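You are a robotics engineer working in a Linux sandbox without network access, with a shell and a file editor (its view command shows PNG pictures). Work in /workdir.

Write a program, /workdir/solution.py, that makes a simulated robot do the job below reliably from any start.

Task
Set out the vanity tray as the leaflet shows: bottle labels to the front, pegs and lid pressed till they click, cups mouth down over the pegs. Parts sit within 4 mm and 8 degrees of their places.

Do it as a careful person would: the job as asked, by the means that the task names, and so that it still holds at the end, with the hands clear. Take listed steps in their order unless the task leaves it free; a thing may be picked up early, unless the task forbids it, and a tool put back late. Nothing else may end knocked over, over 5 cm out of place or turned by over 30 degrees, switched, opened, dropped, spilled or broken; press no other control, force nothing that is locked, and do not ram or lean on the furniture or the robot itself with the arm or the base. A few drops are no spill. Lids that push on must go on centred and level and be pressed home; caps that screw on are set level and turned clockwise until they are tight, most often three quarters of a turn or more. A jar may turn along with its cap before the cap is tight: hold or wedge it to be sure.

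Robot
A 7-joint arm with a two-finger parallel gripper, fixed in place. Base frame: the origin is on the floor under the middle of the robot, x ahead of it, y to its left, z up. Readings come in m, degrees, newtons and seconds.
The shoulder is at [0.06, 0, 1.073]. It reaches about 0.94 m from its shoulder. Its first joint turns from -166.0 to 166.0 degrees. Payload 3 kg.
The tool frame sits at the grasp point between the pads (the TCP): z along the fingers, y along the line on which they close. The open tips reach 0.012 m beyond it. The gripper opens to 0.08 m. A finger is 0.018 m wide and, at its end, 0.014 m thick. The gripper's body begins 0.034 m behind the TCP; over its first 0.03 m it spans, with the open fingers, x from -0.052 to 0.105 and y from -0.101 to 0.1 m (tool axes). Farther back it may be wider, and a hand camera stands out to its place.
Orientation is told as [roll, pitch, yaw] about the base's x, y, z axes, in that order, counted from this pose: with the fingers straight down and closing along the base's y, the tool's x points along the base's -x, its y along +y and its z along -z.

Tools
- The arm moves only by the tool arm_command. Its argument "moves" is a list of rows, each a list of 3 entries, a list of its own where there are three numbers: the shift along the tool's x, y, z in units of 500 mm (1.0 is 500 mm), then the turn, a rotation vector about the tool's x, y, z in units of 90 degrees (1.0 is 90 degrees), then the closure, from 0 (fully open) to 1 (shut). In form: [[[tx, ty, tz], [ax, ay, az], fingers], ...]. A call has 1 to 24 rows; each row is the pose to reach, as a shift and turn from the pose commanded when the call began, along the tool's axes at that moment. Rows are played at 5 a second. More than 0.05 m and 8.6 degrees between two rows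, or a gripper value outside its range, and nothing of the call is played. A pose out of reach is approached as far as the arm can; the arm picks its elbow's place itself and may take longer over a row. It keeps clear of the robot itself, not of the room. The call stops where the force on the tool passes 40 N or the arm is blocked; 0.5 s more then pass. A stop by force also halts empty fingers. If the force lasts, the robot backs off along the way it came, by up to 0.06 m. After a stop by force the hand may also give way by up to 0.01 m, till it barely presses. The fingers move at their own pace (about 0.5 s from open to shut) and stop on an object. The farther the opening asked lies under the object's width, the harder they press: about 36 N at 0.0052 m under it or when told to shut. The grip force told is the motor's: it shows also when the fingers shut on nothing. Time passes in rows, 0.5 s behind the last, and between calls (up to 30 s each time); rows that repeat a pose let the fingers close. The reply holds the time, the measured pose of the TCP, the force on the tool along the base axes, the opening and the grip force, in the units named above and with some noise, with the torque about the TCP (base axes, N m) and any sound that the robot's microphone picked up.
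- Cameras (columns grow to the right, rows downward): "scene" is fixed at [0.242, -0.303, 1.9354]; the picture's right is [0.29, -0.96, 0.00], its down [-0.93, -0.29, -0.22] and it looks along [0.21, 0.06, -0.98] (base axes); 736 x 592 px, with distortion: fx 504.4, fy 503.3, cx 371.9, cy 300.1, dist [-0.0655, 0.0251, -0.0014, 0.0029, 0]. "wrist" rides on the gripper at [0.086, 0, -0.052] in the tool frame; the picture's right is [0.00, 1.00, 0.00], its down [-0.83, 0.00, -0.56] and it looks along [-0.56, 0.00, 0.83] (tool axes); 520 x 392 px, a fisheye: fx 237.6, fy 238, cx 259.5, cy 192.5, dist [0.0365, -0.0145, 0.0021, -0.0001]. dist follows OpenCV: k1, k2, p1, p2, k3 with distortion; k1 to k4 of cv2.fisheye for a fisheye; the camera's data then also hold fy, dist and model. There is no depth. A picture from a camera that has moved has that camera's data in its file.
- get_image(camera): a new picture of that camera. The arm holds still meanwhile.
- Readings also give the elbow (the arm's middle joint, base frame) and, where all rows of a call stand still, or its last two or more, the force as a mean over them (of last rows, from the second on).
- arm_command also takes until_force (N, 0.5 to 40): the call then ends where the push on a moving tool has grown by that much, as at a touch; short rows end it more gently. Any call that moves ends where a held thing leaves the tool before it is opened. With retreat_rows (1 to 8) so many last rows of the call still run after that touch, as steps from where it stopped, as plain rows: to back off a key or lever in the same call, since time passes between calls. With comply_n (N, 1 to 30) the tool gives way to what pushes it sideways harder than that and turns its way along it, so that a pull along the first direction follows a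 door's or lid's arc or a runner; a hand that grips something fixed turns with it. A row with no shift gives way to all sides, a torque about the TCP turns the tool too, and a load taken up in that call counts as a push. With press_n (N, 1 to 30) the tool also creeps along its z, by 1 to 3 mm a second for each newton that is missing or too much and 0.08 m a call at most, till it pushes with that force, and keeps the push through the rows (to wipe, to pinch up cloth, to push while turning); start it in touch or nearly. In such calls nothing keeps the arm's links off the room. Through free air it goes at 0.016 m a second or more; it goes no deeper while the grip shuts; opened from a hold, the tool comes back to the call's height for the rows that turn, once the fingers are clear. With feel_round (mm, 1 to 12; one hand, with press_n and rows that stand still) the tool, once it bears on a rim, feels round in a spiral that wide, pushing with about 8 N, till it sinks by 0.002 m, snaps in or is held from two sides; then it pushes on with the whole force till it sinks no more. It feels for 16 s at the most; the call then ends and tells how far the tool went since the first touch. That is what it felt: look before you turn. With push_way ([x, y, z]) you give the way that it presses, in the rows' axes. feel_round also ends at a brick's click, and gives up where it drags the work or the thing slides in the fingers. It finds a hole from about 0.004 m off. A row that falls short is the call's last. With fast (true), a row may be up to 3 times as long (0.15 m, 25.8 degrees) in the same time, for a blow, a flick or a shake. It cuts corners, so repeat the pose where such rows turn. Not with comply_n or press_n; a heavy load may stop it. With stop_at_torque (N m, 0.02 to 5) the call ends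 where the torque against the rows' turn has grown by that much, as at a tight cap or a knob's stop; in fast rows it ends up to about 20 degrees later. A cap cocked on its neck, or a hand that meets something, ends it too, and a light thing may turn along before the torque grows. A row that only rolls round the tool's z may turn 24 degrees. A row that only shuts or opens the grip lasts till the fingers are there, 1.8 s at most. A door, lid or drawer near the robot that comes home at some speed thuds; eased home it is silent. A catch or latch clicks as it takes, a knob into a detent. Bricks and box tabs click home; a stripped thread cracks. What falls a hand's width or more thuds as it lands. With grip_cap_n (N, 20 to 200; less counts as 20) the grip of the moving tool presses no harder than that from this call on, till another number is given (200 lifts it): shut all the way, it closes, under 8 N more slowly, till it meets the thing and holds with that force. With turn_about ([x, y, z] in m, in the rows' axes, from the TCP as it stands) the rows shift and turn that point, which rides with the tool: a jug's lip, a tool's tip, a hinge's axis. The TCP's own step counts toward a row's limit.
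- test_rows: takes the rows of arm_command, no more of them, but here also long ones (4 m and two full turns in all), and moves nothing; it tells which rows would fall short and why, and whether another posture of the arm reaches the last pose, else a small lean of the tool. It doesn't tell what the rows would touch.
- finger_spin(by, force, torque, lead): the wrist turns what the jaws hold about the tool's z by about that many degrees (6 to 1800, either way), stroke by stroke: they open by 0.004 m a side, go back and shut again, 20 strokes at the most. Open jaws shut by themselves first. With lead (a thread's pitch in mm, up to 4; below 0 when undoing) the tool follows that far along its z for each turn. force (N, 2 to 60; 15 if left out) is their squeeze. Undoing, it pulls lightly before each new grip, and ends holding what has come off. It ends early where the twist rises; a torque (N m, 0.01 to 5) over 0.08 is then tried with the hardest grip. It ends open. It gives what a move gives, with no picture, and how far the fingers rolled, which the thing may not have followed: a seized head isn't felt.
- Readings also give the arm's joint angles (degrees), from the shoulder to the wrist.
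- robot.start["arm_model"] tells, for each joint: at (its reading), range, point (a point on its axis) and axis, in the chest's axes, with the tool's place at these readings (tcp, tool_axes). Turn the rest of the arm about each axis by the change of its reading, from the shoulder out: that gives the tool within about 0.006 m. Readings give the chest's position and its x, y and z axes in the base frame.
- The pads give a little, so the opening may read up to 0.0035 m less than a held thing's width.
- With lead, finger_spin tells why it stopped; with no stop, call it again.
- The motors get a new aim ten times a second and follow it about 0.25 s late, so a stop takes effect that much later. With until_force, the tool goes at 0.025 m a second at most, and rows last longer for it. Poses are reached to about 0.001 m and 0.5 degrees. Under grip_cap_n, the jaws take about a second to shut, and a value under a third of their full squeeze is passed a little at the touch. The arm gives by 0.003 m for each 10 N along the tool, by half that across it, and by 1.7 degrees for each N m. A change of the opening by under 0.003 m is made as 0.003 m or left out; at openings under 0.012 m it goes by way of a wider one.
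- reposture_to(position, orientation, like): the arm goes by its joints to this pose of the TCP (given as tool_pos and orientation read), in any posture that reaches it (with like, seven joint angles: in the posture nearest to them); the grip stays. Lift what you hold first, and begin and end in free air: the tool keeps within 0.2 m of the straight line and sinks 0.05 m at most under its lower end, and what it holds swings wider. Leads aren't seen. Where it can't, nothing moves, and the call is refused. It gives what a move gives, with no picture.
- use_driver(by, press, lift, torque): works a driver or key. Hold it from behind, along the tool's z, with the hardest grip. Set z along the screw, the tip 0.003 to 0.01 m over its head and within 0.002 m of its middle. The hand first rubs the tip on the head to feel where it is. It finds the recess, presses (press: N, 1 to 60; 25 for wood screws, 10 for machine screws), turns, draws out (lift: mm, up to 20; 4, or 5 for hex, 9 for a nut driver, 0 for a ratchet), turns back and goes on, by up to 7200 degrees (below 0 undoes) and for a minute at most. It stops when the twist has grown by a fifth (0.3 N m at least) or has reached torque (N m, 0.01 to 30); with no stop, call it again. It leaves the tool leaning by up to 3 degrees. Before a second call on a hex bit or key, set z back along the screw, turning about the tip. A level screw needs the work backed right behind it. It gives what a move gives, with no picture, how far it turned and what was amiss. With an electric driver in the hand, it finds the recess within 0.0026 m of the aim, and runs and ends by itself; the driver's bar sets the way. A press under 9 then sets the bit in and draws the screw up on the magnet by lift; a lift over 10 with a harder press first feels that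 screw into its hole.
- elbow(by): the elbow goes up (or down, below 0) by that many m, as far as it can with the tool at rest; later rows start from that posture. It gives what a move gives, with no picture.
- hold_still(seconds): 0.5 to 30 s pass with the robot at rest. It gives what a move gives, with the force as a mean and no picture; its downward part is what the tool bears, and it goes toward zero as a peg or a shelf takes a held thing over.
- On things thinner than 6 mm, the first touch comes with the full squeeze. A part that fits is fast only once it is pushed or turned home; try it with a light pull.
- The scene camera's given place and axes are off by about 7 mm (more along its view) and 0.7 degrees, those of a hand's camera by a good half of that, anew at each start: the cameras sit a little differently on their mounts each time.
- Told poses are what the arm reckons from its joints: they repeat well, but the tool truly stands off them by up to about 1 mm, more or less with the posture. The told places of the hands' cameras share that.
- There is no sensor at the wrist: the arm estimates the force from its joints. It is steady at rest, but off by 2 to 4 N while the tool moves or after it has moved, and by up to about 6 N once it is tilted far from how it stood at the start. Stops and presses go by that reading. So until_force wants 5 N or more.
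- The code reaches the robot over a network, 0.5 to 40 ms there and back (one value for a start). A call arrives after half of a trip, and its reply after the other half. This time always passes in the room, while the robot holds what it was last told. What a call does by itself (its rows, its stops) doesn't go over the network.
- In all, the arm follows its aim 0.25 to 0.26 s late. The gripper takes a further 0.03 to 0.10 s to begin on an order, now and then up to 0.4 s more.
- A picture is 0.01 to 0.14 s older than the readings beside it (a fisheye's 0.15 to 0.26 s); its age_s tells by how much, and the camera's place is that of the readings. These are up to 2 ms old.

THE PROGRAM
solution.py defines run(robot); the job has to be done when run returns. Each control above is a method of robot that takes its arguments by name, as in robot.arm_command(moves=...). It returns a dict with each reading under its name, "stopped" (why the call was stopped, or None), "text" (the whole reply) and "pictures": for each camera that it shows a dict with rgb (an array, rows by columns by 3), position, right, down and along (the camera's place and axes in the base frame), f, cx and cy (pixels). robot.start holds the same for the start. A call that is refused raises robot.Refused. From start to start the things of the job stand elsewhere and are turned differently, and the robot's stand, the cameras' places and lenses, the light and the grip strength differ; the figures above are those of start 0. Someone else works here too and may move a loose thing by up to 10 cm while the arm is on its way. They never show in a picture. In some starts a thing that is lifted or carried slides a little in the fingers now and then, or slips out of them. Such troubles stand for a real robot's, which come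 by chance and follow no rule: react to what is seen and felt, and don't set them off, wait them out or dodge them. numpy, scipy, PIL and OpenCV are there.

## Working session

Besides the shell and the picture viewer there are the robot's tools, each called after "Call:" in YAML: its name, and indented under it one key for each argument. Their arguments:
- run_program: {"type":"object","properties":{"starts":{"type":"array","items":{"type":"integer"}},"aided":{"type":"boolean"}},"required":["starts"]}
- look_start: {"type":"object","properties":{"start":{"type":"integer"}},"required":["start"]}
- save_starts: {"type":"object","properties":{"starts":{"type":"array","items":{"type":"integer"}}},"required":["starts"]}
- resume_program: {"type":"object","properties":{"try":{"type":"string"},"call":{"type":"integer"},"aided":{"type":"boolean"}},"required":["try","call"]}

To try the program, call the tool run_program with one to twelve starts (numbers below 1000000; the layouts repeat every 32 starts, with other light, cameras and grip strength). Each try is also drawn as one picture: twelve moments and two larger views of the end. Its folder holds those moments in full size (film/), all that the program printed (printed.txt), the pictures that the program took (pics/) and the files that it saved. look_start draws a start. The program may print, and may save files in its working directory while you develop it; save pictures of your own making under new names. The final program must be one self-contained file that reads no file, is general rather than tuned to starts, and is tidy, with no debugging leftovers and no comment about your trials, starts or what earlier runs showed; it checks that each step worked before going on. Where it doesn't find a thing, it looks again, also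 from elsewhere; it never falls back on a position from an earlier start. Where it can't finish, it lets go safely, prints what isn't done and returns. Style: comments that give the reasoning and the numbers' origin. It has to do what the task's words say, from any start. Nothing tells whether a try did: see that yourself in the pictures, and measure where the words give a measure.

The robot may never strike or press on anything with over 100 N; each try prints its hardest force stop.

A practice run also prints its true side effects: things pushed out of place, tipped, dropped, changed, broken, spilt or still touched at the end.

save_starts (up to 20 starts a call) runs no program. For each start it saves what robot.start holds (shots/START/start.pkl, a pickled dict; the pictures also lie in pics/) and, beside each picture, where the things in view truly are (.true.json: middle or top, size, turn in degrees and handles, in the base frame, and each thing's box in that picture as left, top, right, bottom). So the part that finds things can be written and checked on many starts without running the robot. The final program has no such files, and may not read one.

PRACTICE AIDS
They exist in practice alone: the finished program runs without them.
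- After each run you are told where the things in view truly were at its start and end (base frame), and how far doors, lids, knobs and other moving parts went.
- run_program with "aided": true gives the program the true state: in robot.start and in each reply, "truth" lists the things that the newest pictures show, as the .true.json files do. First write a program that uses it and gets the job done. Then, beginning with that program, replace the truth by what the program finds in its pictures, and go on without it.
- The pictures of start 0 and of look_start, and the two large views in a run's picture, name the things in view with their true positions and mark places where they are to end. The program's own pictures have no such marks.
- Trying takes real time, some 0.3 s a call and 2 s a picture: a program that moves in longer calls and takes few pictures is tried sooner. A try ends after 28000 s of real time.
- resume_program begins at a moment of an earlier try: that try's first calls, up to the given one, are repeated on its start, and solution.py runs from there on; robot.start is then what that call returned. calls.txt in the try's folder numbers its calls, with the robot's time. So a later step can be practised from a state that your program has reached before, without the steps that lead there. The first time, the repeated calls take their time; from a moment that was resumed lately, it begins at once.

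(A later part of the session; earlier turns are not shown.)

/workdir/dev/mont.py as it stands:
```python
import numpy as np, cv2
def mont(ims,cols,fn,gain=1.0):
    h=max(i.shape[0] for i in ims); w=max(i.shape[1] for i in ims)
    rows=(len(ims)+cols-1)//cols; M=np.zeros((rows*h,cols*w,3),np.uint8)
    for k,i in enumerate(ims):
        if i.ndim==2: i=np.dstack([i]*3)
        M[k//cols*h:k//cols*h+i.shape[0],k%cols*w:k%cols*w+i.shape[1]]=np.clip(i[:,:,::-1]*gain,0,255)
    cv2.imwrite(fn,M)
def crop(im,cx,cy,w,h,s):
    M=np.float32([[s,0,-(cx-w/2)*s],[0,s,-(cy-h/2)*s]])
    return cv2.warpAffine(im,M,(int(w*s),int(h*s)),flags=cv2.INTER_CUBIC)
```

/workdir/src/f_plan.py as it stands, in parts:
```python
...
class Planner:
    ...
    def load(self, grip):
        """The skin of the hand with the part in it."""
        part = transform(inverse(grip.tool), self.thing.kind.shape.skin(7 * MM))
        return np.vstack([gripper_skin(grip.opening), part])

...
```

```bash
cd /workdir; cat dev/common.py | head -80; cat dev/calls.py; python3 dev/calls.py runs/033_start13 1340 1432 | cut -c1-200; ls runs/033_start13/pics | tail -40
```

```text
import sys,glob,pickle,json,os,time
sys.path.insert(0,'/workdir/dev')
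for f in sorted(glob.glob('/workdir/src/[a-y]_*.py')):
    exec(compile(open(f).read(),f,'exec'),globals())
from mont import *
_n=lambda:0
_nudged=nudged
def nudged(T,step,frame=None): return _nudged(T,np.asarray(step))
np.set_printoptions(precision=4,suppress=True,linewidth=170)
def overlay(view,items,s=4,box=None,gain=1.3,size=None,others=()):
    pts=[view.visible_edges(sh,T,others)[1] for sh,T in items]
    allp=np.vstack(pts)
    if box is None:
        if len(allp)==0: return np.zeros((10,10,3),np.uint8)
        lo,hi=allp.min(0)-8,allp.max(0)+8; c=(lo+hi)/2; w,h=hi-lo
        if size: s=size/max(w,h); w=h=max(w,h)
    else: c=np.array(box[:2]); w,h=box[2:]
    im=crop(np.clip(view.rgb*gain,0,255).astype(np.uint8),c[0],c[1],w,h,s)
    cols=[(255,0,0),(0,255,0),(0,80,255),(255,0,255),(255,255,0),(0,255,255)]
    for k,p in enumerate(pts):
        for u in (p-(c-[w/2,h/2]))*s: cv2.circle(im,(int(u[0]*16),int(u[1]*16)),16 if s>1.6 else 8,cols[k%6],-1,cv2.LINE_AA,4)
    return im
def ortho(view,T,xr,yr,z,s):
    X,Y=np.meshgrid(np.arange(xr[0],xr[1],1/s),np.arange(yr[1],yr[0],-1/s))
    px,ok=view.project(transform(T,np.stack([X,Y,0*X+z],-1)*MM))
    return view.sample(px,view.rgb,cv2.INTER_CUBIC)*ok[...,None]
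def fit_shape(builder,par,T,views,reaches=(5,4,3,2,2),fixed=(),psig=(4,4,0,0,0,5),others=()):
    keys=[k for k in par if k not in fixed]; par=dict(par)
    sig=np.concatenate([np.array(psig)*np.array([MM]*3+[DEG]*3),np.full(len(keys),3.0)])+1e-9
    for reach in reaches:
        sh=builder(**par); M=[]
        for v in views:
            eye=transform(inverse(T),v.eye); P,tn,ho=sh.edges(eye); k=~sh.hides(eye,P,-0.4*MM); k[k]=v.clear(transform(T,P[k]),others)
            _,px,nr,ho=v.visible_edges(sh,T,others); o,s=v.steps(px,nr,ho,reach); M.append((v,eye,k,nr,(px*nr).sum(1)+o,s))
        def res(z):
            d=z*sig; s2=builder(**{**par,**{k:par[k]+d[6+i] for i,k in enumerate(keys)}}); T2=nudged(T,d[:6],pose(T[:3,3]))
            return np.concatenate([(v.project(transform(T2,s2.edges(eye)[0][k]))[0]*nr).sum(1)-f for v,eye,k,nr,f,s in M])
        z=np.zeros(len(sig)); r=res(z); J=[]
        for e in np.eye(len(z)):
            try: J.append((res(2e-3*e)-r)/2e-3)
            except Exception: J.append((res(-2e-3*e)-r)/-2e-3)
        J=np.stack(J,1); w0=np.concatenate([m[5] for m in M])
        for k in np.geomspace(reach*.6,0.5,6):
            w=w0/(1+((r+J@z)/k)**2)**2; H=J.T@(J*w[:,None])+np.eye(len(z)); z=-np.linalg.solve(H,J.T@(w*r))
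        d=z*sig; T=nudged(T,d[:6],pose(T[:3,3]))
        for i,k in enumerate(keys): par[k]+=d[6+i]
    sd=np.sqrt(np.diag(np.linalg.inv(H)))*sig
    print('  pos',T[:3,3],round(yaw_of(T)/DEG,1),' '.join(f'{k}={par[k]:.1f}({sd[6+i]:.1f})' for i,k in enumerate(keys)),'support %.2f'%((w0*(abs(r+J@z)<.8)).mean()))
    return par,T
def load_run(d,first=0,last=None):
    L=pickle.load(open(d+'/log.pkl','rb')); views=[]
    fs=sorted(glob.glob(d+'/pics/*_wrist.png'),key=lambda f:int(os.path.basename(f).split('_')[0]))
    metas=[m for m in L['pics'] if m['camera']=='wrist']; fs=fs[len(fs)-len(metas):]
    for f,m in list(zip(fs,metas))[first:last]:
        p=json.load(open(f[:-4]+'.json')); p['rgb']=cv2.imread(f)[:,:,::-1].copy()
        if 'tool' in m: v=View(p,m['tool'],L['mount'],m['width'])
        else:
            told=pose(p['position'],Rotation.from_matrix(np.transpose([p['right'],p['down'],p['along']])).as_matrix())
            v=View(p,told@inverse(L['mount']),L['mount']@L['mount_error'],m['width'])
        v.meta=m; v.file=f; views.append(v)
    return L,views
def truth_of(L):
    out=[]
    for tr in [L['start'].get('truth')]+[m['truth'] for m in L['pics']]:
        if not tr: continue
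        if isinstance(tr,dict):
            lists=[tr['things']] if 'things' in tr else [x['things'] if isinstance(x,dict) else x for x in tr.values()]
        else: lists=[tr]
        for l in lists:
            for t in l:
                if 'centre' in t and not any(o['name']==t['name'] and np.linalg.norm(np.subtract(o['centre'],t['centre']))<0.005 for o in out): out.append(t)
    return out
SURVEYS={int(d.split('start')[1]):d for d in sorted(glob.glob('/workdir/runs/00[78]_start*'))}
TN={'caddy':'amenity caddy','dispenser':'hand wash dispenser','yellow carton':'shower cap carton','pink carton':'cotton bud carton','teal kit':'teal dental kit','orange kit':'orange dental kit','soap':'lavender soap','shampoo':'shampoo miniature','shower gel':'shower gel miniature','body lotion':'body lotion miniature','left cup':'rinse cup','right cup':'rinse cup','dish':'china soap dish','conditioner':'conditioner miniature','jar':'cotton pad jar','comb':'comb carton','sign':'welcome sign','left peg':'cup peg','right peg':'cup peg','lid':'wooden jar lid'}
def truth_err(th,tr):
    c=transform(th.pose,(th.kind.shape.corners().min(0)+th.kind.shape.corners().max(0))/2)
    ts=[t for t in tr if t['name']==TN.get(th.name)]
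    if not ts: return None
    t=min(ts,key=lambda t:np.linalg.norm(c-t['centre']))
    per=360 if th.kind is BOTTLE else th.kind.period
import sys,pickle,numpy as np
L=pickle.load(open(sys.argv[1]+'/log.pkl','rb')); a,b=int(sys.argv[2]),int(sys.argv[3])
np.set_printoptions(precision=1,suppress=True)
for i,(n,kw,o) in enumerate(L['calls'],1+L.get('base',0)):
    if a<=i<=b:
        if n=='get_image': print(i,'picture'); continue
        print(i,n[:7],len(kw.get('moves',[])),{k:v for k,v in kw.items() if k not in('moves','push_way')},np.array(kw['moves'][-1][0])*500 if 'moves' in kw else '',o['tool_pos'],o['orientation'],o['ft_force'],o['width'],o['gripper_force'],(o['stopped'] or '')[:60],o.get('heard',''))
1340 arm_com 3 {} [ 0.1  0.1 20.1] [0.5616, 0.1447, 0.8536] [-0.1, 0.0, 134.6] [-0.2, 0.8, 0.1] 0.0025 33.2  
1341 picture
1342 arm_com 2 {} [-0.1  7.   0.3] [0.5564, 0.1397, 0.8536] [-0.1, 0.0, 134.6] [0.1, 0.4, -0.1] 0.0025 32.8  
1343 arm_com 24 {'until_force': 6} [ 0.  -0.  28.8] [0.5567, 0.1401, 0.8337] [-0.3, -0.2, 135.0] [0.6, -0.3, 2.1] 0.0025 33.0 stopped in row 19: the force on the tool changed by as much  
1344 arm_com 11 {'until_force': 6} [ 0.   0.1 11.8] [0.557, 0.1403, 0.8337] [-0.3, -0.2, 135.0] [0.7, 0.0, 2.5] 0.0025 33.3 stopped in row 4: the force on the tool changed by as much a 
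1345 arm_com 2 {} [-0. -0. -8.] [0.5568, 0.1402, 0.8413] [-0.3, -0.2, 135.0] [-0.2, 0.1, 0.2] 0.0025 32.6  
1346 arm_com 2 {} [-0.6 -6.6  0.3] [0.5603, 0.1444, 0.8409] [0.1, -0.5, 134.5] [-0.8, -0.4, -0.3] 0.0025 33.0  
1347 arm_com 14 {'until_force': 6} [ 0.1 -0.3 20.4] [0.5615, 0.1454, 0.8236] [0.1, -0.5, 134.5] [-0.3, 0.4, 1.1] 0.0025 33.0 stopped in row 13: the force on the tool changed by as much  
1348 arm_com 4 {'until_force': 6} [-0.1  0.2  2.8] [0.5612, 0.1458, 0.8237] [0.1, -0.2, 134.5] [-0.3, -0.3, 1.0] 0.0025 32.8 stopped in row 3: the force on the tool changed by as much a 
1349 arm_com 6 {} [-0.2 -4.3 -2. ] [0.564, 0.1481, 0.8253] [2.4, -0.1, 134.4] [-1.4, -1.4, 0.2] 0.0025 32.9  
1350 arm_com 5 {'until_force': 6} [-0.1 -0.3  3.9] [0.5638, 0.1482, 0.8236] [2.3, 0.0, 134.4] [-0.6, -0.8, 1.1] 0.0025 33.4 stopped in row 4: the force on the tool changed by as much a 
1351 arm_com 3 {'until_force': 6} [-0.  -0.2  1.9] [0.564, 0.1483, 0.8234] [2.2, 0.0, 134.5] [-2.3, -0.8, 6.0] 0.0025 33.2  
1352 arm_com 2 {} [ 0.  0. -0.] [0.5639, 0.1481, 0.8235] [2.3, 0.0, 134.5] [-0.2, -0.1, 0.8] 0.0145 0.0  
1353 arm_com 5 {} [ -0.1   1.4 -37.6] [0.564, 0.1486, 0.8592] [2.3, 0.0, 134.5] [0.2, 0.7, 0.3] 0.0145 0.1  
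1354 picture
1355 arm_com 20 {} [-274.5  -14.  -150.4] [0.3852, 0.357, 1.0094] [-0.2, 4.6, 47.7] [0.8, 0.4, 0.8] 0.0145 0.0  
1356 picture
1357 arm_com 12 {} [  12.8 -259.4    1.6] [0.5687, 0.1733, 1.009] [0.3, 5.3, 18.7] [0.3, 0.0, 0.2] 0.0145 0.1  
1358 picture
1359 arm_com 17 {} [  -8.6 -250.1   27.2] [0.6547, -0.0614, 0.9808] [-0.1, 0.3, 113.4] [-0.9, 0.5, 0.9] 0.0758 0.0  
1360 repostu 0 {'position': [0.6547, -0.0614, 0.9808], 'like': [-5.8398186594960375, 13.954436680033563, -0.007738822204591903, 114.21560778881927, -0.2629574731027221, 51.59475716333908, -119.0818628
1361 picture
1362 arm_com 6 {} [ -1.6   0.3 195.8] [0.6549, -0.0608, 0.7853] [0.0, -0.3, 113.3] [-0.3, 0.9, 0.8] 0.0758 0.1  
1363 picture
1364 arm_com 2 {} [-1.2  0.6  0. ] [0.6535, -0.06, 0.7854] [0.1, 0.2, 113.3] [0.4, 0.7, 0.3] 0.0758 0.1  
1365 arm_com 10 {'until_force': 8} [-0.  -0.1 32.3] [0.6535, -0.06, 0.7526] [0.1, 0.2, 113.3] [0.6, 0.6, 1.6] 0.0758 0.0  
1366 arm_com 2 {'grip_cap_n': 200} [0. 0. 0.] [0.6535, -0.06, 0.7528] [0.1, 0.2, 112.8] [0.5, 0.1, 0.9] 0.0598 33.0  
1367 picture
1368 arm_com 19 {} [-34.6 107.5 -39.5] [0.541, -0.0702, 0.7923] [0.1, 0.0, 0.1] [-0.2, -0.2, -0.5] 0.0598 33.3  
1369 repostu 0 {'position': [0.541, -0.0702, 0.7923], 'like': [-8.319388370670126, 21.986203520958068, 0.018940714361034856, 138.92168159127738, 0.29343683476882026, 19.10535447271406, -8.677079751363
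1370 arm_com 2 {} [-0.5  0.4  0. ] [0.5407, -0.0703, 0.7923] [0.0, -0.1, 0.0] [-0.1, 0.5, -1.2] 0.0598 33.4  
1371 picture
1372 arm_com 2 {} [-0.1  0.1 20. ] [0.5416, -0.07, 0.7726] [0.4, 0.5, 0.0] [-0.7, 0.1, 0.2] 0.0598 33.3  
1373 picture
1374 arm_com 2 {} [-0.5  0.1 -0.1] [0.5421, -0.0695, 0.7722] [-0.1, -0.1, 0.0] [-1.1, 0.4, 0.4] 0.0598 33.3  
1375 arm_com 12 {'until_force': 6} [ 0.1 -0.1 23.5] [0.5424, -0.0698, 0.7529] [0.0, -0.1, 0.0] [0.5, -0.3, 0.4] 0.0598 33.1 stopped in row 9: the force on the tool changed by as much a 
1376 arm_com 5 {'until_force': 6} [ 0.2 -0.   3.9] [0.5425, -0.0699, 0.7529] [0.0, -0.1, 0.0] [0.7, -0.7, 1.2] 0.0598 32.8 stopped in row 3: the force on the tool changed by as much a 
1377 arm_com 2 {} [0. 0. 0.] [0.5425, -0.0699, 0.7528] [0.0, -0.1, 0.0] [0.6, -0.3, 0.4] 0.0758 0.0  
1378 arm_com 4 {} [ -0.    0.  -32.6] [0.5414, -0.0699, 0.7858] [0.0, -0.1, 0.0] [0.0, -0.8, -0.7] 0.0758 0.1  
1379 picture
1380 arm_com 22 {} [   5.9   22.  -194.2] [0.5364, -0.0481, 0.9794] [0.4, 48.0, 90.4] [-0.7, -1.1, 2.1] 0.0248 0.1  
1381 picture
1382 arm_com 6 {} [-142.2   -0.2  127.9] [0.5355, -0.0481, 0.7881] [-0.3, 47.9, 90.3] [-0.5, -0.7, 1.1] 0.0248 0.0  
1383 picture
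1384 arm_com 2 {} [-0.4  1.  -0.4] [0.5353, -0.0471, 0.7883] [-0.3, 47.9, 89.8] [-0.9, -1.0, 0.9] 0.0248 0.0  
1385 arm_com 10 {'until_force': 8} [-24.    0.2  21.8] [0.5345, -0.047, 0.7563] [0.4, 48.0, 90.3] [-0.8, -0.5, 2.8] 0.0248 0.0  
1386 arm_com 2 {'grip_cap_n': 200} [ 0.  0. -0.] [0.5345, -0.047, 0.7562] [0.4, 48.0, 90.3] [-0.6, -0.6, 2.8] 0.0147 33.3  
1387 picture
1388 arm_com 21 {} [ -61.5 -124.1 -264.9] [0.6594, 0.1903, 0.8879] [0.0, -41.7, 179.5] [0.8, -1.6, 1.3] 0.0147 32.9  
1389 repostu 0 {'position': [0.6594, 0.1903, 0.8879], 'like': [8.149643223383336, 58.526709702330734, 11.200000000000003, 56.98710589918746, 2.1119683086763312, 107.20298320952752, -162.16030611523138
1390 repostu 0 {'position': [0.6595, 0.1906, 0.8878], 'like': [13.933539930760064, 56.74059494749995, 0.30925503082788175, 56.870755524472585, 9.728237551272217, 106.92748784642228, -165.8150541258504
1391 arm_com 2 {} [29.1 -0.4 32.9] [0.6592, 0.1906, 0.8436] [-0.4, -41.7, 179.7] [0.3, -0.2, 1.1] 0.0147 33.1  
1392 arm_com 2 {} [-0.1 -0.  -0. ] [0.6593, 0.1904, 0.8438] [0.0, -41.6, 179.8] [0.5, -0.4, 1.8] 0.0147 33.2  
1393 picture
1394 arm_com 2 {} [13.2 -0.  15. ] [0.6595, 0.1904, 0.8241] [0.0, -41.6, 179.8] [0.3, -0.9, 1.5] 0.0147 33.0  
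1395 picture
1396 arm_com 2 {} [ 0.  -0.5 -0.2] [0.659, 0.1915, 0.8242] [-0.1, -41.1, 179.8] [-0.5, -0.3, 1.5] 0.0147 32.8  
1397 arm_com 17 {'until_force': 6} [19.3  0.1 21.9] [0.6595, 0.1916, 0.8043] [-0.1, -41.2, 179.8] [-0.3, -1.4, 2.9] 0.0147 33.4 stopped in row 11: the force on the tool changed by as much  
1398 arm_com 9 {'until_force': 6} [6.1 0.2 7.1] [0.6596, 0.1914, 0.8043] [-0.1, -41.2, 179.8] [0.0, -0.9, 2.6] 0.0147 33.6 stopped in row 4: the force on the tool changed by as much a 
1399 arm_com 22 {'until_force': 22} [14.5  0.  16.5] [0.6606, 0.1914, 0.8044] [-0.1, -41.1, 179.8] [-0.1, -0.9, 3.0] 0.0147 33.1 stopped in row 11: the force on the tool changed by as much  
1400 arm_com 24 {'press_n': 25, 'feel_round': 5} [-0. -0.  0.] [0.6579, 0.1907, 0.7982] [-0.1, -42.6, 179.8] [0.3, -0.1, 3.1] 0.0147 33.1 stopped in row 24: it sank and bears again, or is held from  s
1401 arm_com 2 {} [-0.  0. -0.] [0.6586, 0.1908, 0.7977] [-0.1, -42.7, 179.8] [-0.2, 0.0, 3.0] 0.0248 0.1  
1402 arm_com 8 {} [-51.1  -0.1 -55.5] [0.6581, 0.1907, 0.8733] [-0.1, -42.6, 179.8] [0.2, -0.5, 0.8] 0.0248 0.0  
1403 picture
1404 arm_com 24 {} [  -6.9   66.5 -138.4] [0.7468, 0.1236, 0.9799] [0.1, -9.8, 29.5] [-0.2, 0.5, 0.0] 0.0708 0.1  
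1405 arm_com 8 {} [ -9.5 -33.    1.7] [0.7719, 0.1001, 0.9792] [-0.1, -0.1, -14.8] [-0.5, 0.2, 1.0] 0.0708 0.1  
1406 repostu 0 {'position': [0.7719, 0.1001, 0.9792], 'like': [8.243302584045061, 35.432446945875604, -0.30000000000000043, 80.99486026261688, 0.06287895732091578, 63.57011836583362, 22.78245325821995
1407 picture
1408 arm_com 4 {} [  1.    0.5 125.7] [0.7712, 0.1002, 0.8537] [-0.1, -0.2, -15.2] [-0.2, -0.3, 0.3] 0.0708 0.0  
1409 picture
1410 arm_com 2 {} [-0.9 -0.1  0.1] [0.7715, 0.1002, 0.8528] [0.4, 0.1, -15.2] [-1.5, 0.4, 0.3] 0.0708 0.0  
1411 arm_com 14 {'until_force': 8} [-0.2 -0.1 50.6] [0.7725, 0.1005, 0.8029] [0.4, 0.1, -15.2] [0.5, -0.3, 1.5] 0.0708 0.0  
1412 arm_com 2 {} [0. 0. 0.] [0.7727, 0.1, 0.8029] [-0.1, -0.2, -15.2] [-0.2, -0.2, 1.1] 0.0533 3.9 stopped in row 2: the held thing left the tool; the commande 
1413 hold_st 0 {'seconds': 1}  [0.7727, 0.1, 0.8029] [-0.1, -0.2, -15.2] [-0.1, -0.1, 1.1] 0.0548 0.0  
1414 arm_com 2 {} [ 0. -0.  0.] [0.7727, 0.1, 0.8029] [-0.1, -0.2, -15.2] [-0.2, 0.0, 1.1] 0.0554 2.0  
1415 hold_st 0 {'seconds': 1}  [0.7727, 0.1, 0.8029] [-0.1, -0.2, -15.2] [-0.1, 0.0, 1.0] 0.0554 1.7  
1416 picture
1417 arm_com 10 {} [ 142.7   55.3 -121.8] [0.6489, 0.1907, 0.9243] [-0.1, -0.2, -15.2] [-0.3, 0.1, 0.6] 0.0554 2.0  
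1418 arm_com 2 {} [-0.1  0.5 14.7] [0.6487, 0.1919, 0.9095] [-0.1, -0.2, -15.2] [-0.7, -0.4, 0.5] 0.0554 1.8  
1419 arm_com 2 {} [-0.2 -0.2 -0. ] [0.6489, 0.1907, 0.9096] [-0.1, -0.2, -15.2] [-0.5, 0.2, 0.5] 0.0554 1.3  
1420 picture
1421 arm_com 3 {} [ 0.   0.1 20. ] [0.649, 0.1907, 0.8899] [-0.1, -0.2, -15.2] [0.2, 0.1, 0.6] 0.0554 1.8  
1422 picture
1423 arm_com 2 {} [-0.8 -0.6 -0.2] [0.6499, 0.1903, 0.8901] [0.1, 0.2, -15.5] [0.1, 0.2, 1.2] 0.0554 1.8  
1424 arm_com 24 {'until_force': 6} [-0.1  0.  73.6] [0.6502, 0.1902, 0.8162] [0.1, 0.2, -15.5] [0.5, 0.7, 0.4] 0.0554 1.4  
1425 arm_com 7 {'until_force': 6} [ 0.3 -0.1  6.4] [0.6496, 0.19, 0.8108] [0.1, 0.2, -15.5] [1.2, 0.5, 2.8] 0.0554 2.0  
1426 arm_com 2 {} [-0.  0.  0.] [0.6495, 0.1898, 0.8098] [0.1, 0.2, -15.5] [-0.7, 0.0, 1.2] 0.0714 0.0  
1427 arm_com 6 {} [  0.1  -0.  -55.4] [0.6496, 0.1903, 0.8654] [0.1, 0.2, -15.5] [-0.1, 1.2, 0.7] 0.0714 0.0  
1428 picture
1429 arm_com 17 {} [ 298.7   91.  -143.8] [0.3858, 0.3581, 1.0098] [-0.1, 5.4, 47.6] [0.4, -0.1, 1.3] 0.0714 0.0  
1430 picture
1431 arm_com 12 {} [  13.6 -260.6    1.4] [0.5697, 0.172, 1.0099] [0.2, 4.8, 18.9] [-0.3, 0.1, 0.5] 0.0714 0.1  
1432 picture
910_wrist.json
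910_wrist.png
914_wrist.json
914_wrist.png
920_wrist.json
920_wrist.png
922_wrist.json
922_wrist.png
928_wrist.json
928_wrist.png
930_wrist.json
930_wrist.png
946_wrist.json
946_wrist.png
950_wrist.json
950_wrist.png
952_wrist.json
952_wrist.png
956_wrist.json
956_wrist.png
962_wrist.json
962_wrist.png
964_wrist.json
964_wrist.png
970_wrist.json
970_wrist.png
972_wrist.json
972_wrist.png
979_wrist.json
979_wrist.png
981_wrist.json
981_wrist.png
983_wrist.json
983_wrist.png
987_wrist.json
987_wrist.png
991_wrist.json
991_wrist.png
993_wrist.json
993_wrist.png
```

View /workdir/runs/033_start13/film.png

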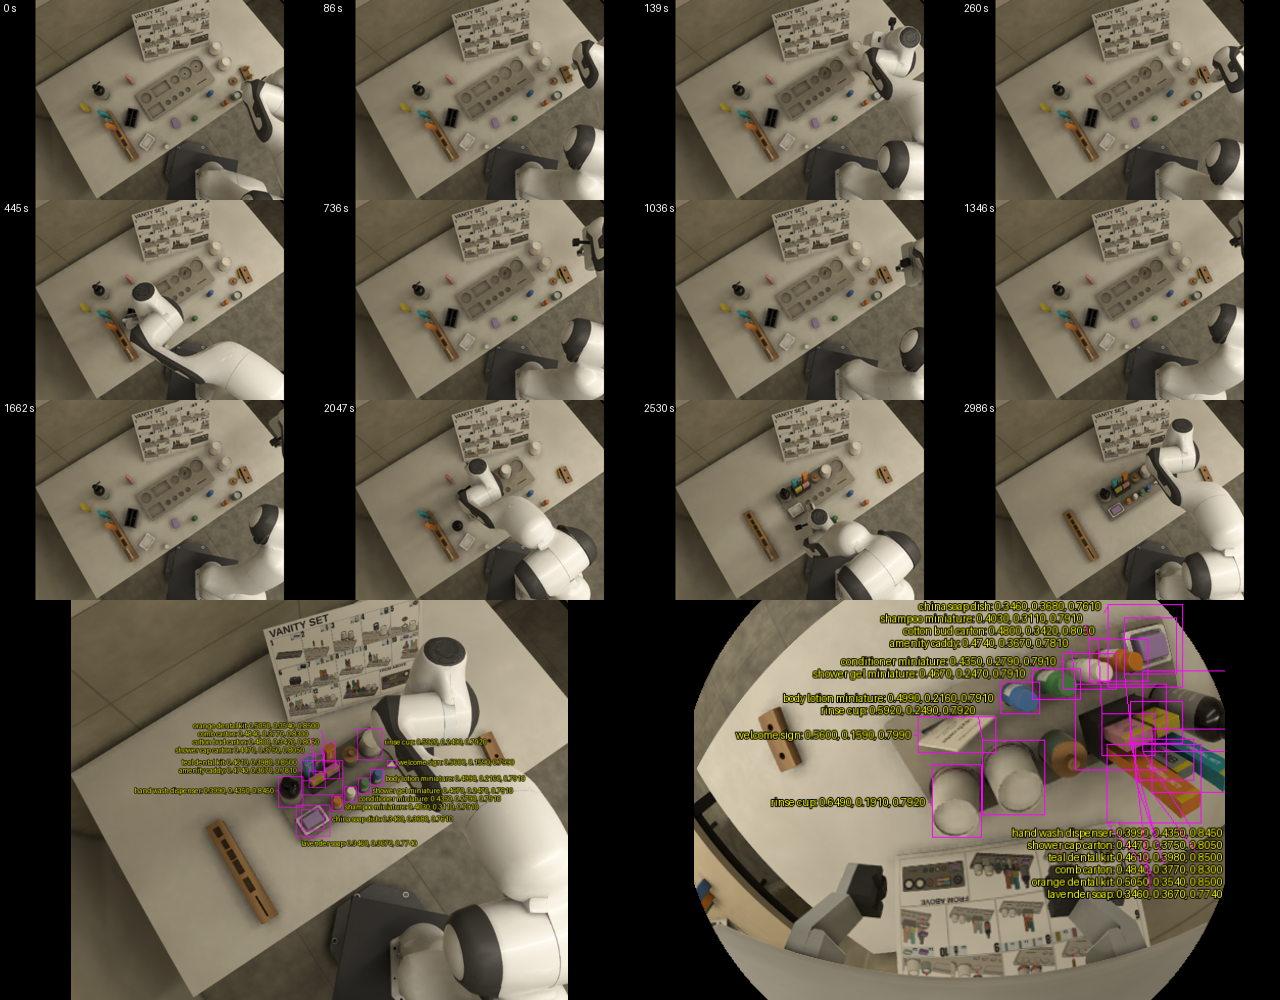

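```bash
cd /workdir; cat dev/mont.py; cat > /tmp/m.py <<'E'
import cv2,numpy as np,sys
d=sys.argv[1]; ims=[]
for n in sys.argv[2:]:
    im=cv2.imread(f'{d}/pics/{int(n):03d}_wrist.png'); im=np.clip(im*1.3,0,255).astype(np.uint8); cv2.putText(im,n,(5,20),0,0.7,(0,0,255),2); ims.append(im)
while len(ims)%3: ims.append(0*ims[0])
cv2.imwrite('/tmp/a.png',np.vstack([np.hstack(ims[i:i+3]) for i in range(0,len(ims),3)]))
E
cp /tmp/m.py dev/m.py; ls runs/033_start13/pics | grep -E '^1[34]..' | grep png | tr '\n' ' '; python3 dev/m.py runs/033_start13 1341 1354 1358 1393 1395 1403 1420 1428 1432
```

```text
import numpy as np, cv2
def mont(ims,cols,fn,gain=1.0):
    h=max(i.shape[0] for i in ims); w=max(i.shape[1] for i in ims)
    rows=(len(ims)+cols-1)//cols; M=np.zeros((rows*h,cols*w,3),np.uint8)
    for k,i in enumerate(ims):
        if i.ndim==2: i=np.dstack([i]*3)
        M[k//cols*h:k//cols*h+i.shape[0],k%cols*w:k%cols*w+i.shape[1]]=np.clip(i[:,:,::-1]*gain,0,255)
    cv2.imwrite(fn,M)
def crop(im,cx,cy,w,h,s):
    M=np.float32([[s,0,-(cx-w/2)*s],[0,s,-(cy-h/2)*s]])
    return cv2.warpAffine(im,M,(int(w*s),int(h*s)),flags=cv2.INTER_CUBIC)
1303_wrist.png 1305_wrist.png 130_wrist.png 1311_wrist.png 1316_wrist.png 1318_wrist.png 1322_wrist.png 1327_wrist.png 1329_wrist.png 1335_wrist.png 1337_wrist.png 1339_wrist.png 1343_wrist.png 1347_wrist.png 1349_wrist.png 134_wrist.png 1355_wrist.png 1358_wrist.png 1360_wrist.png 1362_wrist.png 1365_wrist.png 1368_wrist.png 136_wrist.png 1372_wrist.png 1376_wrist.png 1378_wrist.png 1382_wrist.png 1388_wrist.png 1392_wrist.png 1394_wrist.png 1396_wrist.png 1400_wrist.png 1404_wrist.png 1406_wrist.png 1419_wrist.png 1421_wrist.png 1423_wrist.png 1426_wrist.png 1428_wrist.png 1432_wrist.png 1436_wrist.png 1438_wrist.png 1444_wrist.png 1446_wrist.png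 1448_wrist.png 144_wrist.png 1452_wrist.png 1458_wrist.png 1460_wrist.png 1468_wrist.png 1472_wrist.png 1474_wrist.png 147_wrist.png 1482_wrist.png 1486_wrist.png 1488_wrist.png 1494_wrist.png 1496_wrist.png 1498_wrist.png [ WARN:0@0.007] global loadsave.cpp:275 findDecoder imread_('runs/033_start13/pics/1341_wrist.png'): can't open/read file: check file path/integrity
Traceback (most recent call last):
  File "/workdir/dev/m.py", line 4, in <module>
    im=cv2.imread(f'{d}/pics/{int(n):03d}_wrist.png'); im=np.clip(im*1.3,0,255).astype(np.uint8); cv2.putText(im,n,(5,20),0,0.7,(0,0,255),2); ims.append(im)
                                                                  ~~^~~~
TypeError: unsupported operand type(s) for *: 'NoneType' and 'float'
```

View /tmp/a.png

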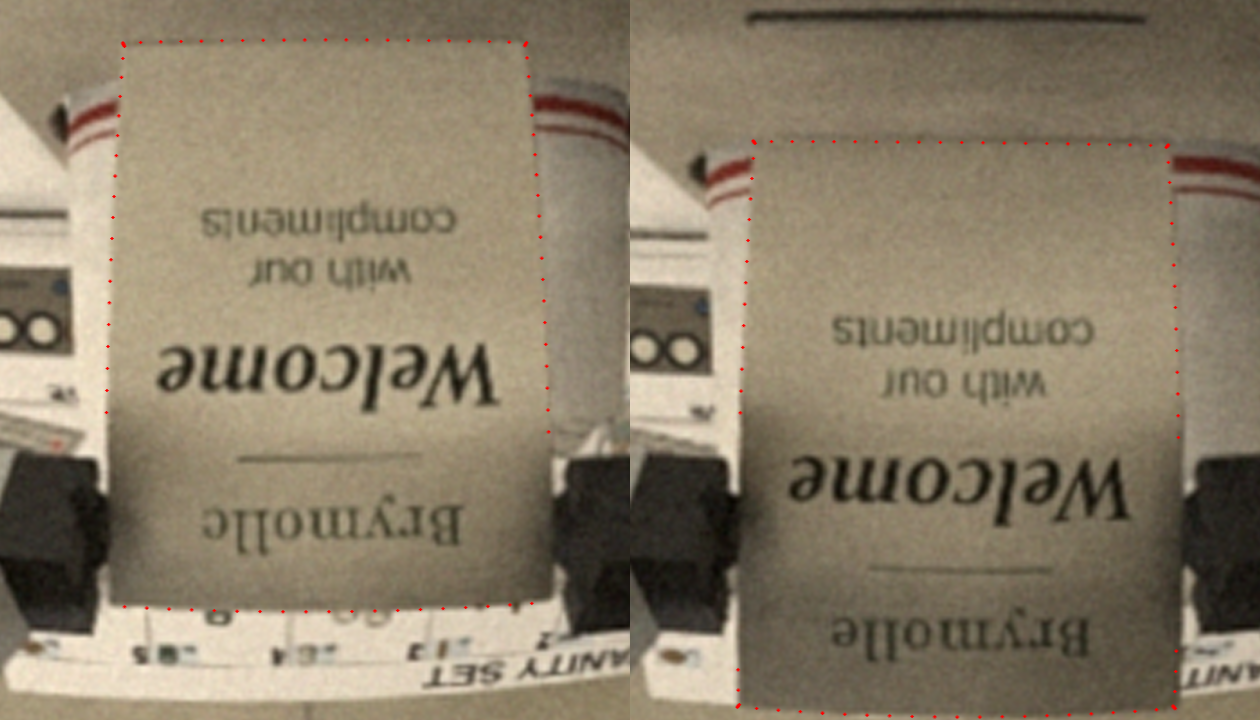

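```bash
cd /workdir; cat dev/hook.py | head -80; cat > dev/m.py <<'E'
import cv2,numpy as np,sys,glob,os,pickle
d=sys.argv[1]; ims=[]
L=pickle.load(open(d+'/log.pkl','rb'))
fs=sorted(glob.glob(d+'/pics/*_wrist.png'),key=lambda f:int(os.path.basename(f).split('_')[0]))
metas=[m for m in L['pics'] if m['camera']=='wrist']; fs=fs[len(fs)-len(metas):]
by={m['call']:f for m,f in zip(metas,fs)}
for n in sys.argv[2:]:
    k=min(by,key=lambda c:abs(c-int(n)))
    im=cv2.imread(by[k]); im=np.clip(im*1.3,0,255).astype(np.uint8); cv2.putText(im,str(k),(5,20),0,0.7,(0,0,255),2); ims.append(im)
while len(ims)%3: ims.append(0*ims[0])
cv2.imwrite('/tmp/a.png',np.vstack([np.hstack(ims[i:i+3]) for i in range(0,len(ims),3)]))
E
python3 dev/m.py runs/033_start13 1341 1354 1358 1393 1395 1403 1420 1428 1432
```

```text
# ---- development logging (never in the final file)
import time as _time
_T = {}
import pickle as _pickle, traceback as _tb, base64 as _b64
_LOG = {"pics": [], "calls": [], "states": {}}
_STATE = None
_ONLY = []
_DROP = []
_DROPPING = []
#STATE
_TN={'caddy':'amenity caddy','dispenser':'hand wash dispenser','yellow carton':'shower cap carton','pink carton':'cotton bud carton','teal kit':'teal dental kit','orange kit':'orange dental kit','soap':'lavender soap','shampoo':'shampoo miniature','shower gel':'shower gel miniature','body lotion':'body lotion miniature','left cup':'rinse cup','right cup':'rinse cup','dish':'china soap dish','conditioner':'conditioner miniature','jar':'cotton pad jar','comb':'comb carton','sign':'welcome sign','left peg':'cup peg','right peg':'cup peg','lid':'wooden jar lid'}
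_BASE = _STATE["call"] if _STATE else 0
def _n(): return _BASE + len(_LOG["calls"])
class _Spy:
    def __init__(s, r): s.r = r; s.start = _STATE["start"] if _STATE else r.start; s.Refused = r.Refused
    def __getattr__(s, n):
        def call(**kw):
            if len(_LOG["calls"]) > 1300 + 100 * _DROPS or sum(x.startswith("TROUBLE") for x in _NOTES) > 7 + 2 * _DROPS: raise SystemError("dev guard")
            dropping = n == "arm_command" and _DROPPING and _DROPPING.pop()
            if dropping:
                rows = kw["moves"]; k = min(int(np.random.default_rng(_n()).choice([2, 2, 3, 3, 3, 4, 4, 5, 5, 6, 8, 12])), len(rows) - 5)
                wide = max(1 - (_JOB[0].arm.width + 0.012) / 0.08, 0)
                kw = dict(moves=rows[:k] + [[r[0], r[1], wide] for r in (rows[k], rows[k + 1], rows[k + 2], rows[k + 2])] + [rows[k + 2]] * 4)
            _t0 = _time.time(); out = getattr(s.r, n)(**kw); _e = _T.setdefault(n, [0, 0.0]); _e[0] += 1; _e[1] += _time.time() - _t0; out['wall'] = _time.time() - _t0
            if dropping: out["stopped"] = "DROPPED in row %d: the held thing left the tool" % k; note("   at", out["tool_pos"])
            j = _JOB[0]
            if n == "get_image":
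                _LOG["pics"].append(dict(width=j.arm.width, tool=j.arm.tool, truth=out.get("truth"), call=_n() + 1, camera=kw["camera"],
                    poses={k: t.pose for k, t in j.world.things.items()}, holding=j.load and j.load.thing.name, held=j.load and j.load.pose))
            _LOG["calls"].append((n, kw, {k: v for k, v in out.items() if k not in ("pictures", "truth")}))
            if out.get("heard"): note("   HEARD", out["heard"], "call", _n())
            if out.get("stopped") and "as much as was asked" not in out["stopped"] and "bears again" not in out["stopped"]: note("   STOPPED", out["stopped"][:70], "call", _n())
            return out
        return call
_JOB = []
_init = Job.__init__
def _init2(self, robot):
    _JOB.append(self); _init(self, robot)
    if _STATE:
        self.arm.state, self.arm.opening, self.arm.mount = _STATE["arm"]
        self.world.counter = _STATE["counter"]; self.world.extent = Delaunay(_STATE["extent"])
        for k, (p, host, seated, label) in _STATE["things"].items():
            t = self.world.things[k]; t.pose, t.host, t.seated, t.label = p, host and self.world.things[host], seated, label
        self.survey = lambda: None
Job.__init__ = _init2
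_see = Job.see_to
def _see2(self, thing):
    if not thing.seated:
        w, a = self.world, self.arm
        st = {k: v for k, v in a.robot.start.items() if k not in ("pictures", "truth")}
        st["pictures"] = {"wrist": {k: v for k, v in a.robot.start["pictures"]["wrist"].items() if k != "rgb"}}
        _LOG["states"].setdefault(thing.name, dict(call=_n(), start=st, arm=({k: v for k, v in a.state.items() if k not in ("pictures", "truth")}, a.opening, a.mount),
            counter=w.counter, extent=w.extent.points, things={k: (t.pose, t.host and t.host.name, t.seated, t.label) for k, t in w.things.items()}))
    if _ONLY and thing.name not in _ONLY: return
    _see(self, thing)
Job.see_to = _see2
_DROPS = len(_DROP)
_follow, _travel = Arm.follow, Job.travel
def _travel2(self, goal):
    if self.load and self.load.thing.name in _DROP:
        _DROP.remove(self.load.thing.name); _DROPPING.append(True)
    _travel(self, goal)
Job.travel = _travel2
_seek = Job.seek
def _seek2(self, thing):
    _seek(self, thing)
    found = thing.pose is not None
    for t in _LOG["pics"][-1].get("truth") or []:
        if t["name"] == _TN.get(thing.name) and "centre" in t: note("   TRUTH", thing.name, t["centre"], "tilt", t["tilt"], "yaw", t["yaw"], t["foot_top_z"], "err", 1000 * (thing.kind.middle(thing.pose) - t["centre"]) if found else None, "lean", round(lean_of(thing.pose) / DEG) if found else 0)
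Job.seek = _seek2
_run = run
def run(robot):
    np.set_printoptions(precision=1, suppress=True, linewidth=200)
    _t0 = _time.time()
    try:
        _run(_Spy(robot))
    except Exception:
        print(_tb.format_exc()); raise
```

View /tmp/a.png

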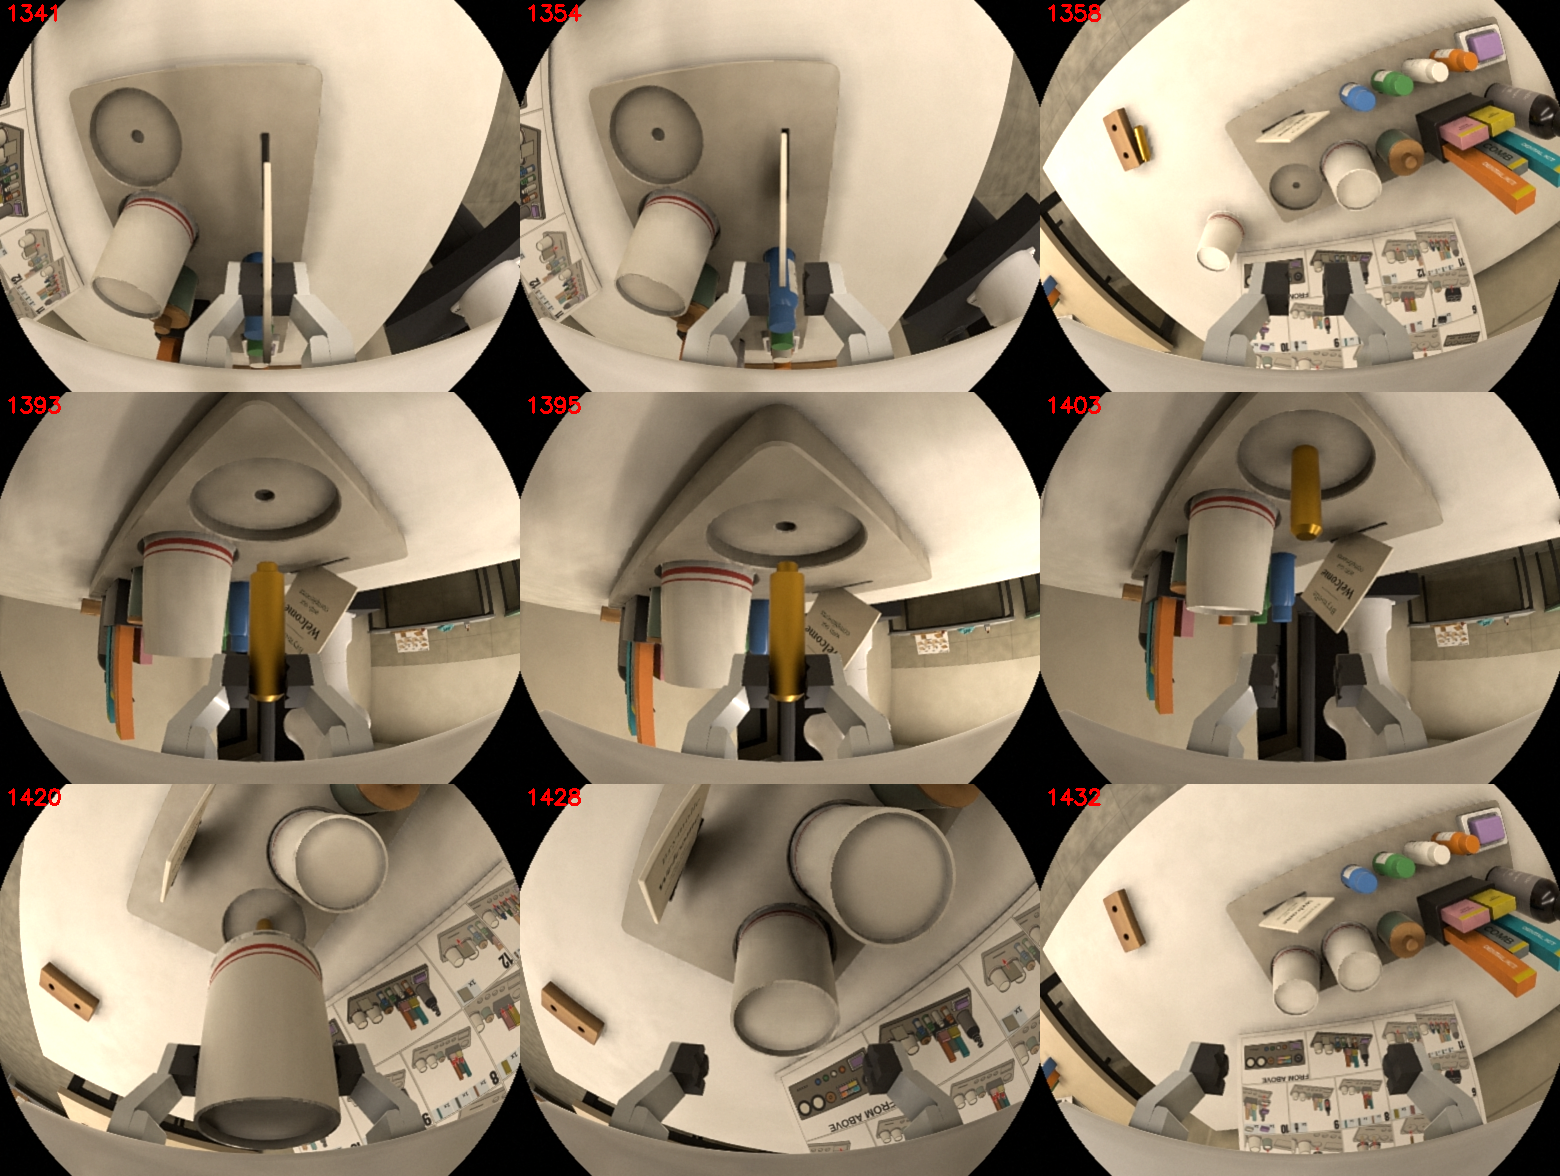

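```bash
cd /workdir; grep -n "^right peg" -A22 runs/033_start13/notes.txt | sed -n 1,110p | cut -c1-170
```

```text
29:right peg seat cost 0.0 w 16 [ 0. -0.] call 53
30-  latest 0.49
31-  hover 0.48 [0.8 0.3 0.3] -0.0
32-  closed w15.1 f33.3 s0.73 r0.65 [-0.2 -0.3 -0.4]
33-   at [0.6849, 0.022, 0.9041]
34-   STOPPED DROPPED in row 4: the held thing left the tool call 62
35-TROUBLE the right peg slipped out of the fingers 62
36-   relocate right peg there 0.00
37-   search right peg 0.00 1 0.24
38-   search right peg 0.03 1 0.34
39-   search right peg 0.06 4 0.15
40-   search right peg 0.09 12 0.31
41-   search free 0.32
42-   relocate right peg 0.34 [ -0.  -76.8   7.8] 90
43-   relocate right peg there 0.00
44-   search right peg 0.00 1 0.19
45-   search right peg 0.03 1 0.24
46-   search right peg 0.06 4 0.10
47-   search right peg 0.09 12 0.24
48-   search free 0.24
49-   relocate right peg 0.24 [ -0.2 -74.3   6.4] 79
50-   search right peg 0.00 1 0.15
51-   search right peg 0.03 1 0.35
--
69:right peg ASIDE cost 2.6 w 0 [-122.   -0.] call 107
70-  latest 0.76
71-  hover 0.54 [ 0.6 -0.4  0. ] 3.0
72-  alike 93 93 87 0
73-  shoved None [ 0.2 -0.2  0.7]
74-   relocate right peg there 0.21
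75-   search right peg 0.00 1 0.19
76-   search right peg 0.03 1 0.42
77-   search right peg 0.06 4 0.19
78-   search right peg 0.09 12 0.32
79-   search free 0.35
80-   relocate right peg 0.42 [-5.9 -4.5  0. ] 90
81-   relocate right peg there 0.25
82-   search right peg 0.00 1 0.17
83-   search right peg 0.03 1 0.35
84-   search right peg 0.06 4 0.14
85-   search right peg 0.09 12 0.24
86-   search free 0.29
87-   relocate right peg 0.35 [-6.  -4.3  0. ] 90
88-   search right peg 0.00 1 0.12
89-   search right peg 0.03 1 0.35
90-   search right peg 0.06 4 0.15
91-   afar 0.35
--
93:right peg ASIDE cost 2.4 w 0 [180. -58.] call 149
94-  latest 0.46
95-  hover 0.48 [1.8 2.  0. ] 0.2
96-  alike 80 80 73 0
97-  shoved None [ 0.3 -0.  -0.4]
98-   relocate right peg there 0.04
99-   search right peg 0.00 1 0.28
100-   search right peg 0.03 1 0.41
101-   search right peg 0.06 4 0.18
102-   search right peg 0.09 12 0.31
103-   search free 0.35
104-   relocate right peg 0.41 [ 3.2 -6.5  0. ] 90
105-   relocate right peg there 0.00
106-   search right peg 0.00 1 0.23
107-   search right peg 0.03 1 0.39
108-   search right peg 0.06 4 0.17
109-   search right peg 0.09 12 0.31
110-   search free 0.32
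111-   relocate right peg 0.39 [ 3.2 -6.7 -0. ] 90
112-   search right peg 0.00 1 0.14
113-   search right peg 0.03 1 0.34
114-   search right peg 0.06 4 0.15
115-   afar 0.34
--
117:right peg ASIDE cost 2.4 w 0 [180. -58.] call 190
118-  latest 0.48
119-  hover 0.49 [1.8 1.3 0. ] -0.3
120-  alike 84 84 72 0
121-  shoved None [ 0.3 -0.3  0.2]
122-   relocate right peg there 0.07
123-   search right peg 0.00 1 0.26
124-   search right peg 0.03 1 0.42
125-   search right peg 0.06 4 0.20
126-   search right peg 0.09 12 0.32
127-   search free 0.36
128-   relocate right peg 0.42 [ 2.7 -6.2  0. ] 90
129-   relocate right peg there 0.01
130-   search right peg 0.00 1 0.24
131-   search right peg 0.03 1 0.34
132-   search right peg 0.06 4 0.16
133-   search right peg 0.09 12 0.29
134-   search free 0.31
135-   relocate right peg 0.34 [ 1.9 -5.  -0. ] 90
136-   search right peg 0.00 1 0.14
137-   search right peg 0.03 1 0.31
138-   search right peg 0.06 4 0.16
139-   afar 0.31
--
141:right peg ASIDE cost 3.3 w 0 [-122.   -0.] call 231
142-  latest 0.44
143-  hover 0.41 [1.1 0.5 0. ] 1.8
144-  alike 72 72 70 0
145-  shoved None [ 0.2 -0.4  0.2]
146-   relocate right peg there 0.24
147-   search right peg 0.00 1 0.22
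148-   search right peg 0.03 1 0.39
149-   search right peg 0.06 4 0.16
150-   search right peg 0.09 12 0.24
151-   search free 0.32
152-   relocate right peg 0.39 [-5.7 -4.   0. ] 90
153-   relocate right peg there 0.26
154-   search right peg 0.00 1 0.23
```

```bash
cd /workdir; grep -n "^right peg" -A32 runs/033_start12/notes.txt | sed -n 1,40p | cut -c1-170; cat dev/t61.py
```

```text
29:right peg seat cost 0.3 w 16 [-135.    8.] call 54
30-  latest 0.68
31-  hover 0.55 [-0.6  1.  -0.1] 0.0
32-  closed w14.7 f44.1 s0.90 r0.92 [-0.7  0.  -0.6]
33-   at [0.8362, 0.0487, 0.9042]
34-   STOPPED DROPPED in row 4: the held thing left the tool call 64
35-TROUBLE the right peg slipped out of the fingers 64
36-   relocate right peg there 0.00
37-   search right peg 0.00 1 0.33
38-   search right peg 0.03 1 0.36
39-   search right peg 0.06 4 0.20
40-   search right peg 0.09 12 0.31
41-   search free 0.37
42-   relocate right peg 0.37 [-10.8 -83.    3.3] 84
43-   relocate right peg there 0.00
44-   search right peg 0.00 1 0.18
45-   search right peg 0.03 1 0.32
46-   search right peg 0.06 4 0.19
47-   search right peg 0.09 12 0.28
48-   search free 0.33
49-   relocate right peg 0.33 [-11.5 -81.7   2.9] 86
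50-   search right peg 0.00 1 0.10
51-   search right peg 0.03 1 0.34
52-   search right peg 0.06 4 0.18
53-   afar 0.34
54-   ends [np.float32(201.34435), np.float32(180.38368)]
55-   TRUTH right peg [0.77, 0.284, 0.775] tilt 2 yaw -135.0 [0.744, 0.806] err [  25.4 -326.2  -30.7] lean 86
56-   TRUTH right peg [0.796, -0.043, 0.748] tilt 90 yaw -70.0 [0.737, 0.759] err [-0.6  0.8 -3.7] lean 86
57-TROUBLE no way right peg
58-left cup seat cost 4.0 w 59 [45. 40.] call 101
59-  latest 0.62
60-  hover 0.53 [-0.   1.  -0.4] 0.0
61-   STOPPED stopped in row 2: the held thing left the tool; the commanded pose is  call 108
# why is there no way?  RUN CALL NAME
import sys; args=sys.argv[1:]; sys.argv=sys.argv[:1]
exec(open('/workdir/dev/t14.py').read())
def world_end(d,call,tidy=None):
    L=pickle.load(open('/workdir/runs/'+d+'/log.pkl','rb'))
    later=[p for p in L['pics'] if p['call']>call]
    poses=later[0]['poses'] if later else {k:v[0] for k,v in L['end'].items()}
    W=World(); W.counter=L['counter']
    for k,p in poses.items(): W.things[k].pose=p
    W.extent=Delaunay([p[:2,3] for p in L['pics'][15]['poses'].values() if p is not None])
    for t in W.things.values():
        if t.name==tidy: tidy=None
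        if t.seat and tidy: t.pose=W.seats(t)[0].pose
        if t.seat and t.pose is not None: t.clicked=True; W.check_seat(t); t.clicked=t.seated
    return W,FakeArm(Chain(L['start']))
def why(W,ch,th):
    P=Planner(ch,W,th); g=P.grips
    print(th.name,'polar',np.round(ch.chain.polar(th.pose[:3,3]),2),'axis vs bearing',round(wrap(np.arctan2(th.pose[1,2],th.pose[0,2])-ch.chain.polar(th.pose[:3,3])[0])/DEG),'grips',len(g),'feasible',np.isfinite(P.taking).sum())
    tools=np.array([th.pose@x.tool for x in g]); 
    if not len(g): return
    j,r=ch.chain.solve(tools); m=[P.terrain.margin(carried(tools[i:i+1],gripper_skin(g[i].opening)))[0] for i in range(len(g))]
    w=P.terrain.headroom(ch.chain.wrist_points(j),8)>4*MM
    print(' reached',r.sum(),'margin',(np.array(m)>0).sum(),'wrist',(w&r).sum())
    print(' ',[(round(tool_angles(T)[1]/DEG),round(np.degrees(np.arcsin(-T[:3,2]@th.pose[:3,2]))),round(x.tool[2,3]*1000),round(c,1)) for T,x,c in zip(tools,g,P.taking) if np.isfinite(c)][::3])
    return P
def chain_of(W,ch,th):
    out=[]
    for k in range(6):
        m=next_move(ch,W,th)
        if m.grip is None: out.append('NONE'); break
        t=lambda P:round(tool_angles(P@m.grip.tool)[1]/DEG)
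        out.append('%s%s %.1f (%d>%d)'%('' if m.thing is th else m.thing.name+' ','SHOVE' if not m.grip.opening else 'seat' if m.place.host else 'lay' if lying(m.place.pose) else 'stand',m.cost,t(m.thing.pose),t(m.place.pose)))
        m.thing.pose=m.place.pose; ch.after(m)
        if m.place.host: break
    return '; '.join(out)
if __name__=='__main__' and args:
    for name in args[2:]:
        W,ch=world_end(args[0],int(args[1]),name); th=W.things[name]
        P=why(W,ch,th); print('  ->',chain_of(W,ch,th))
```

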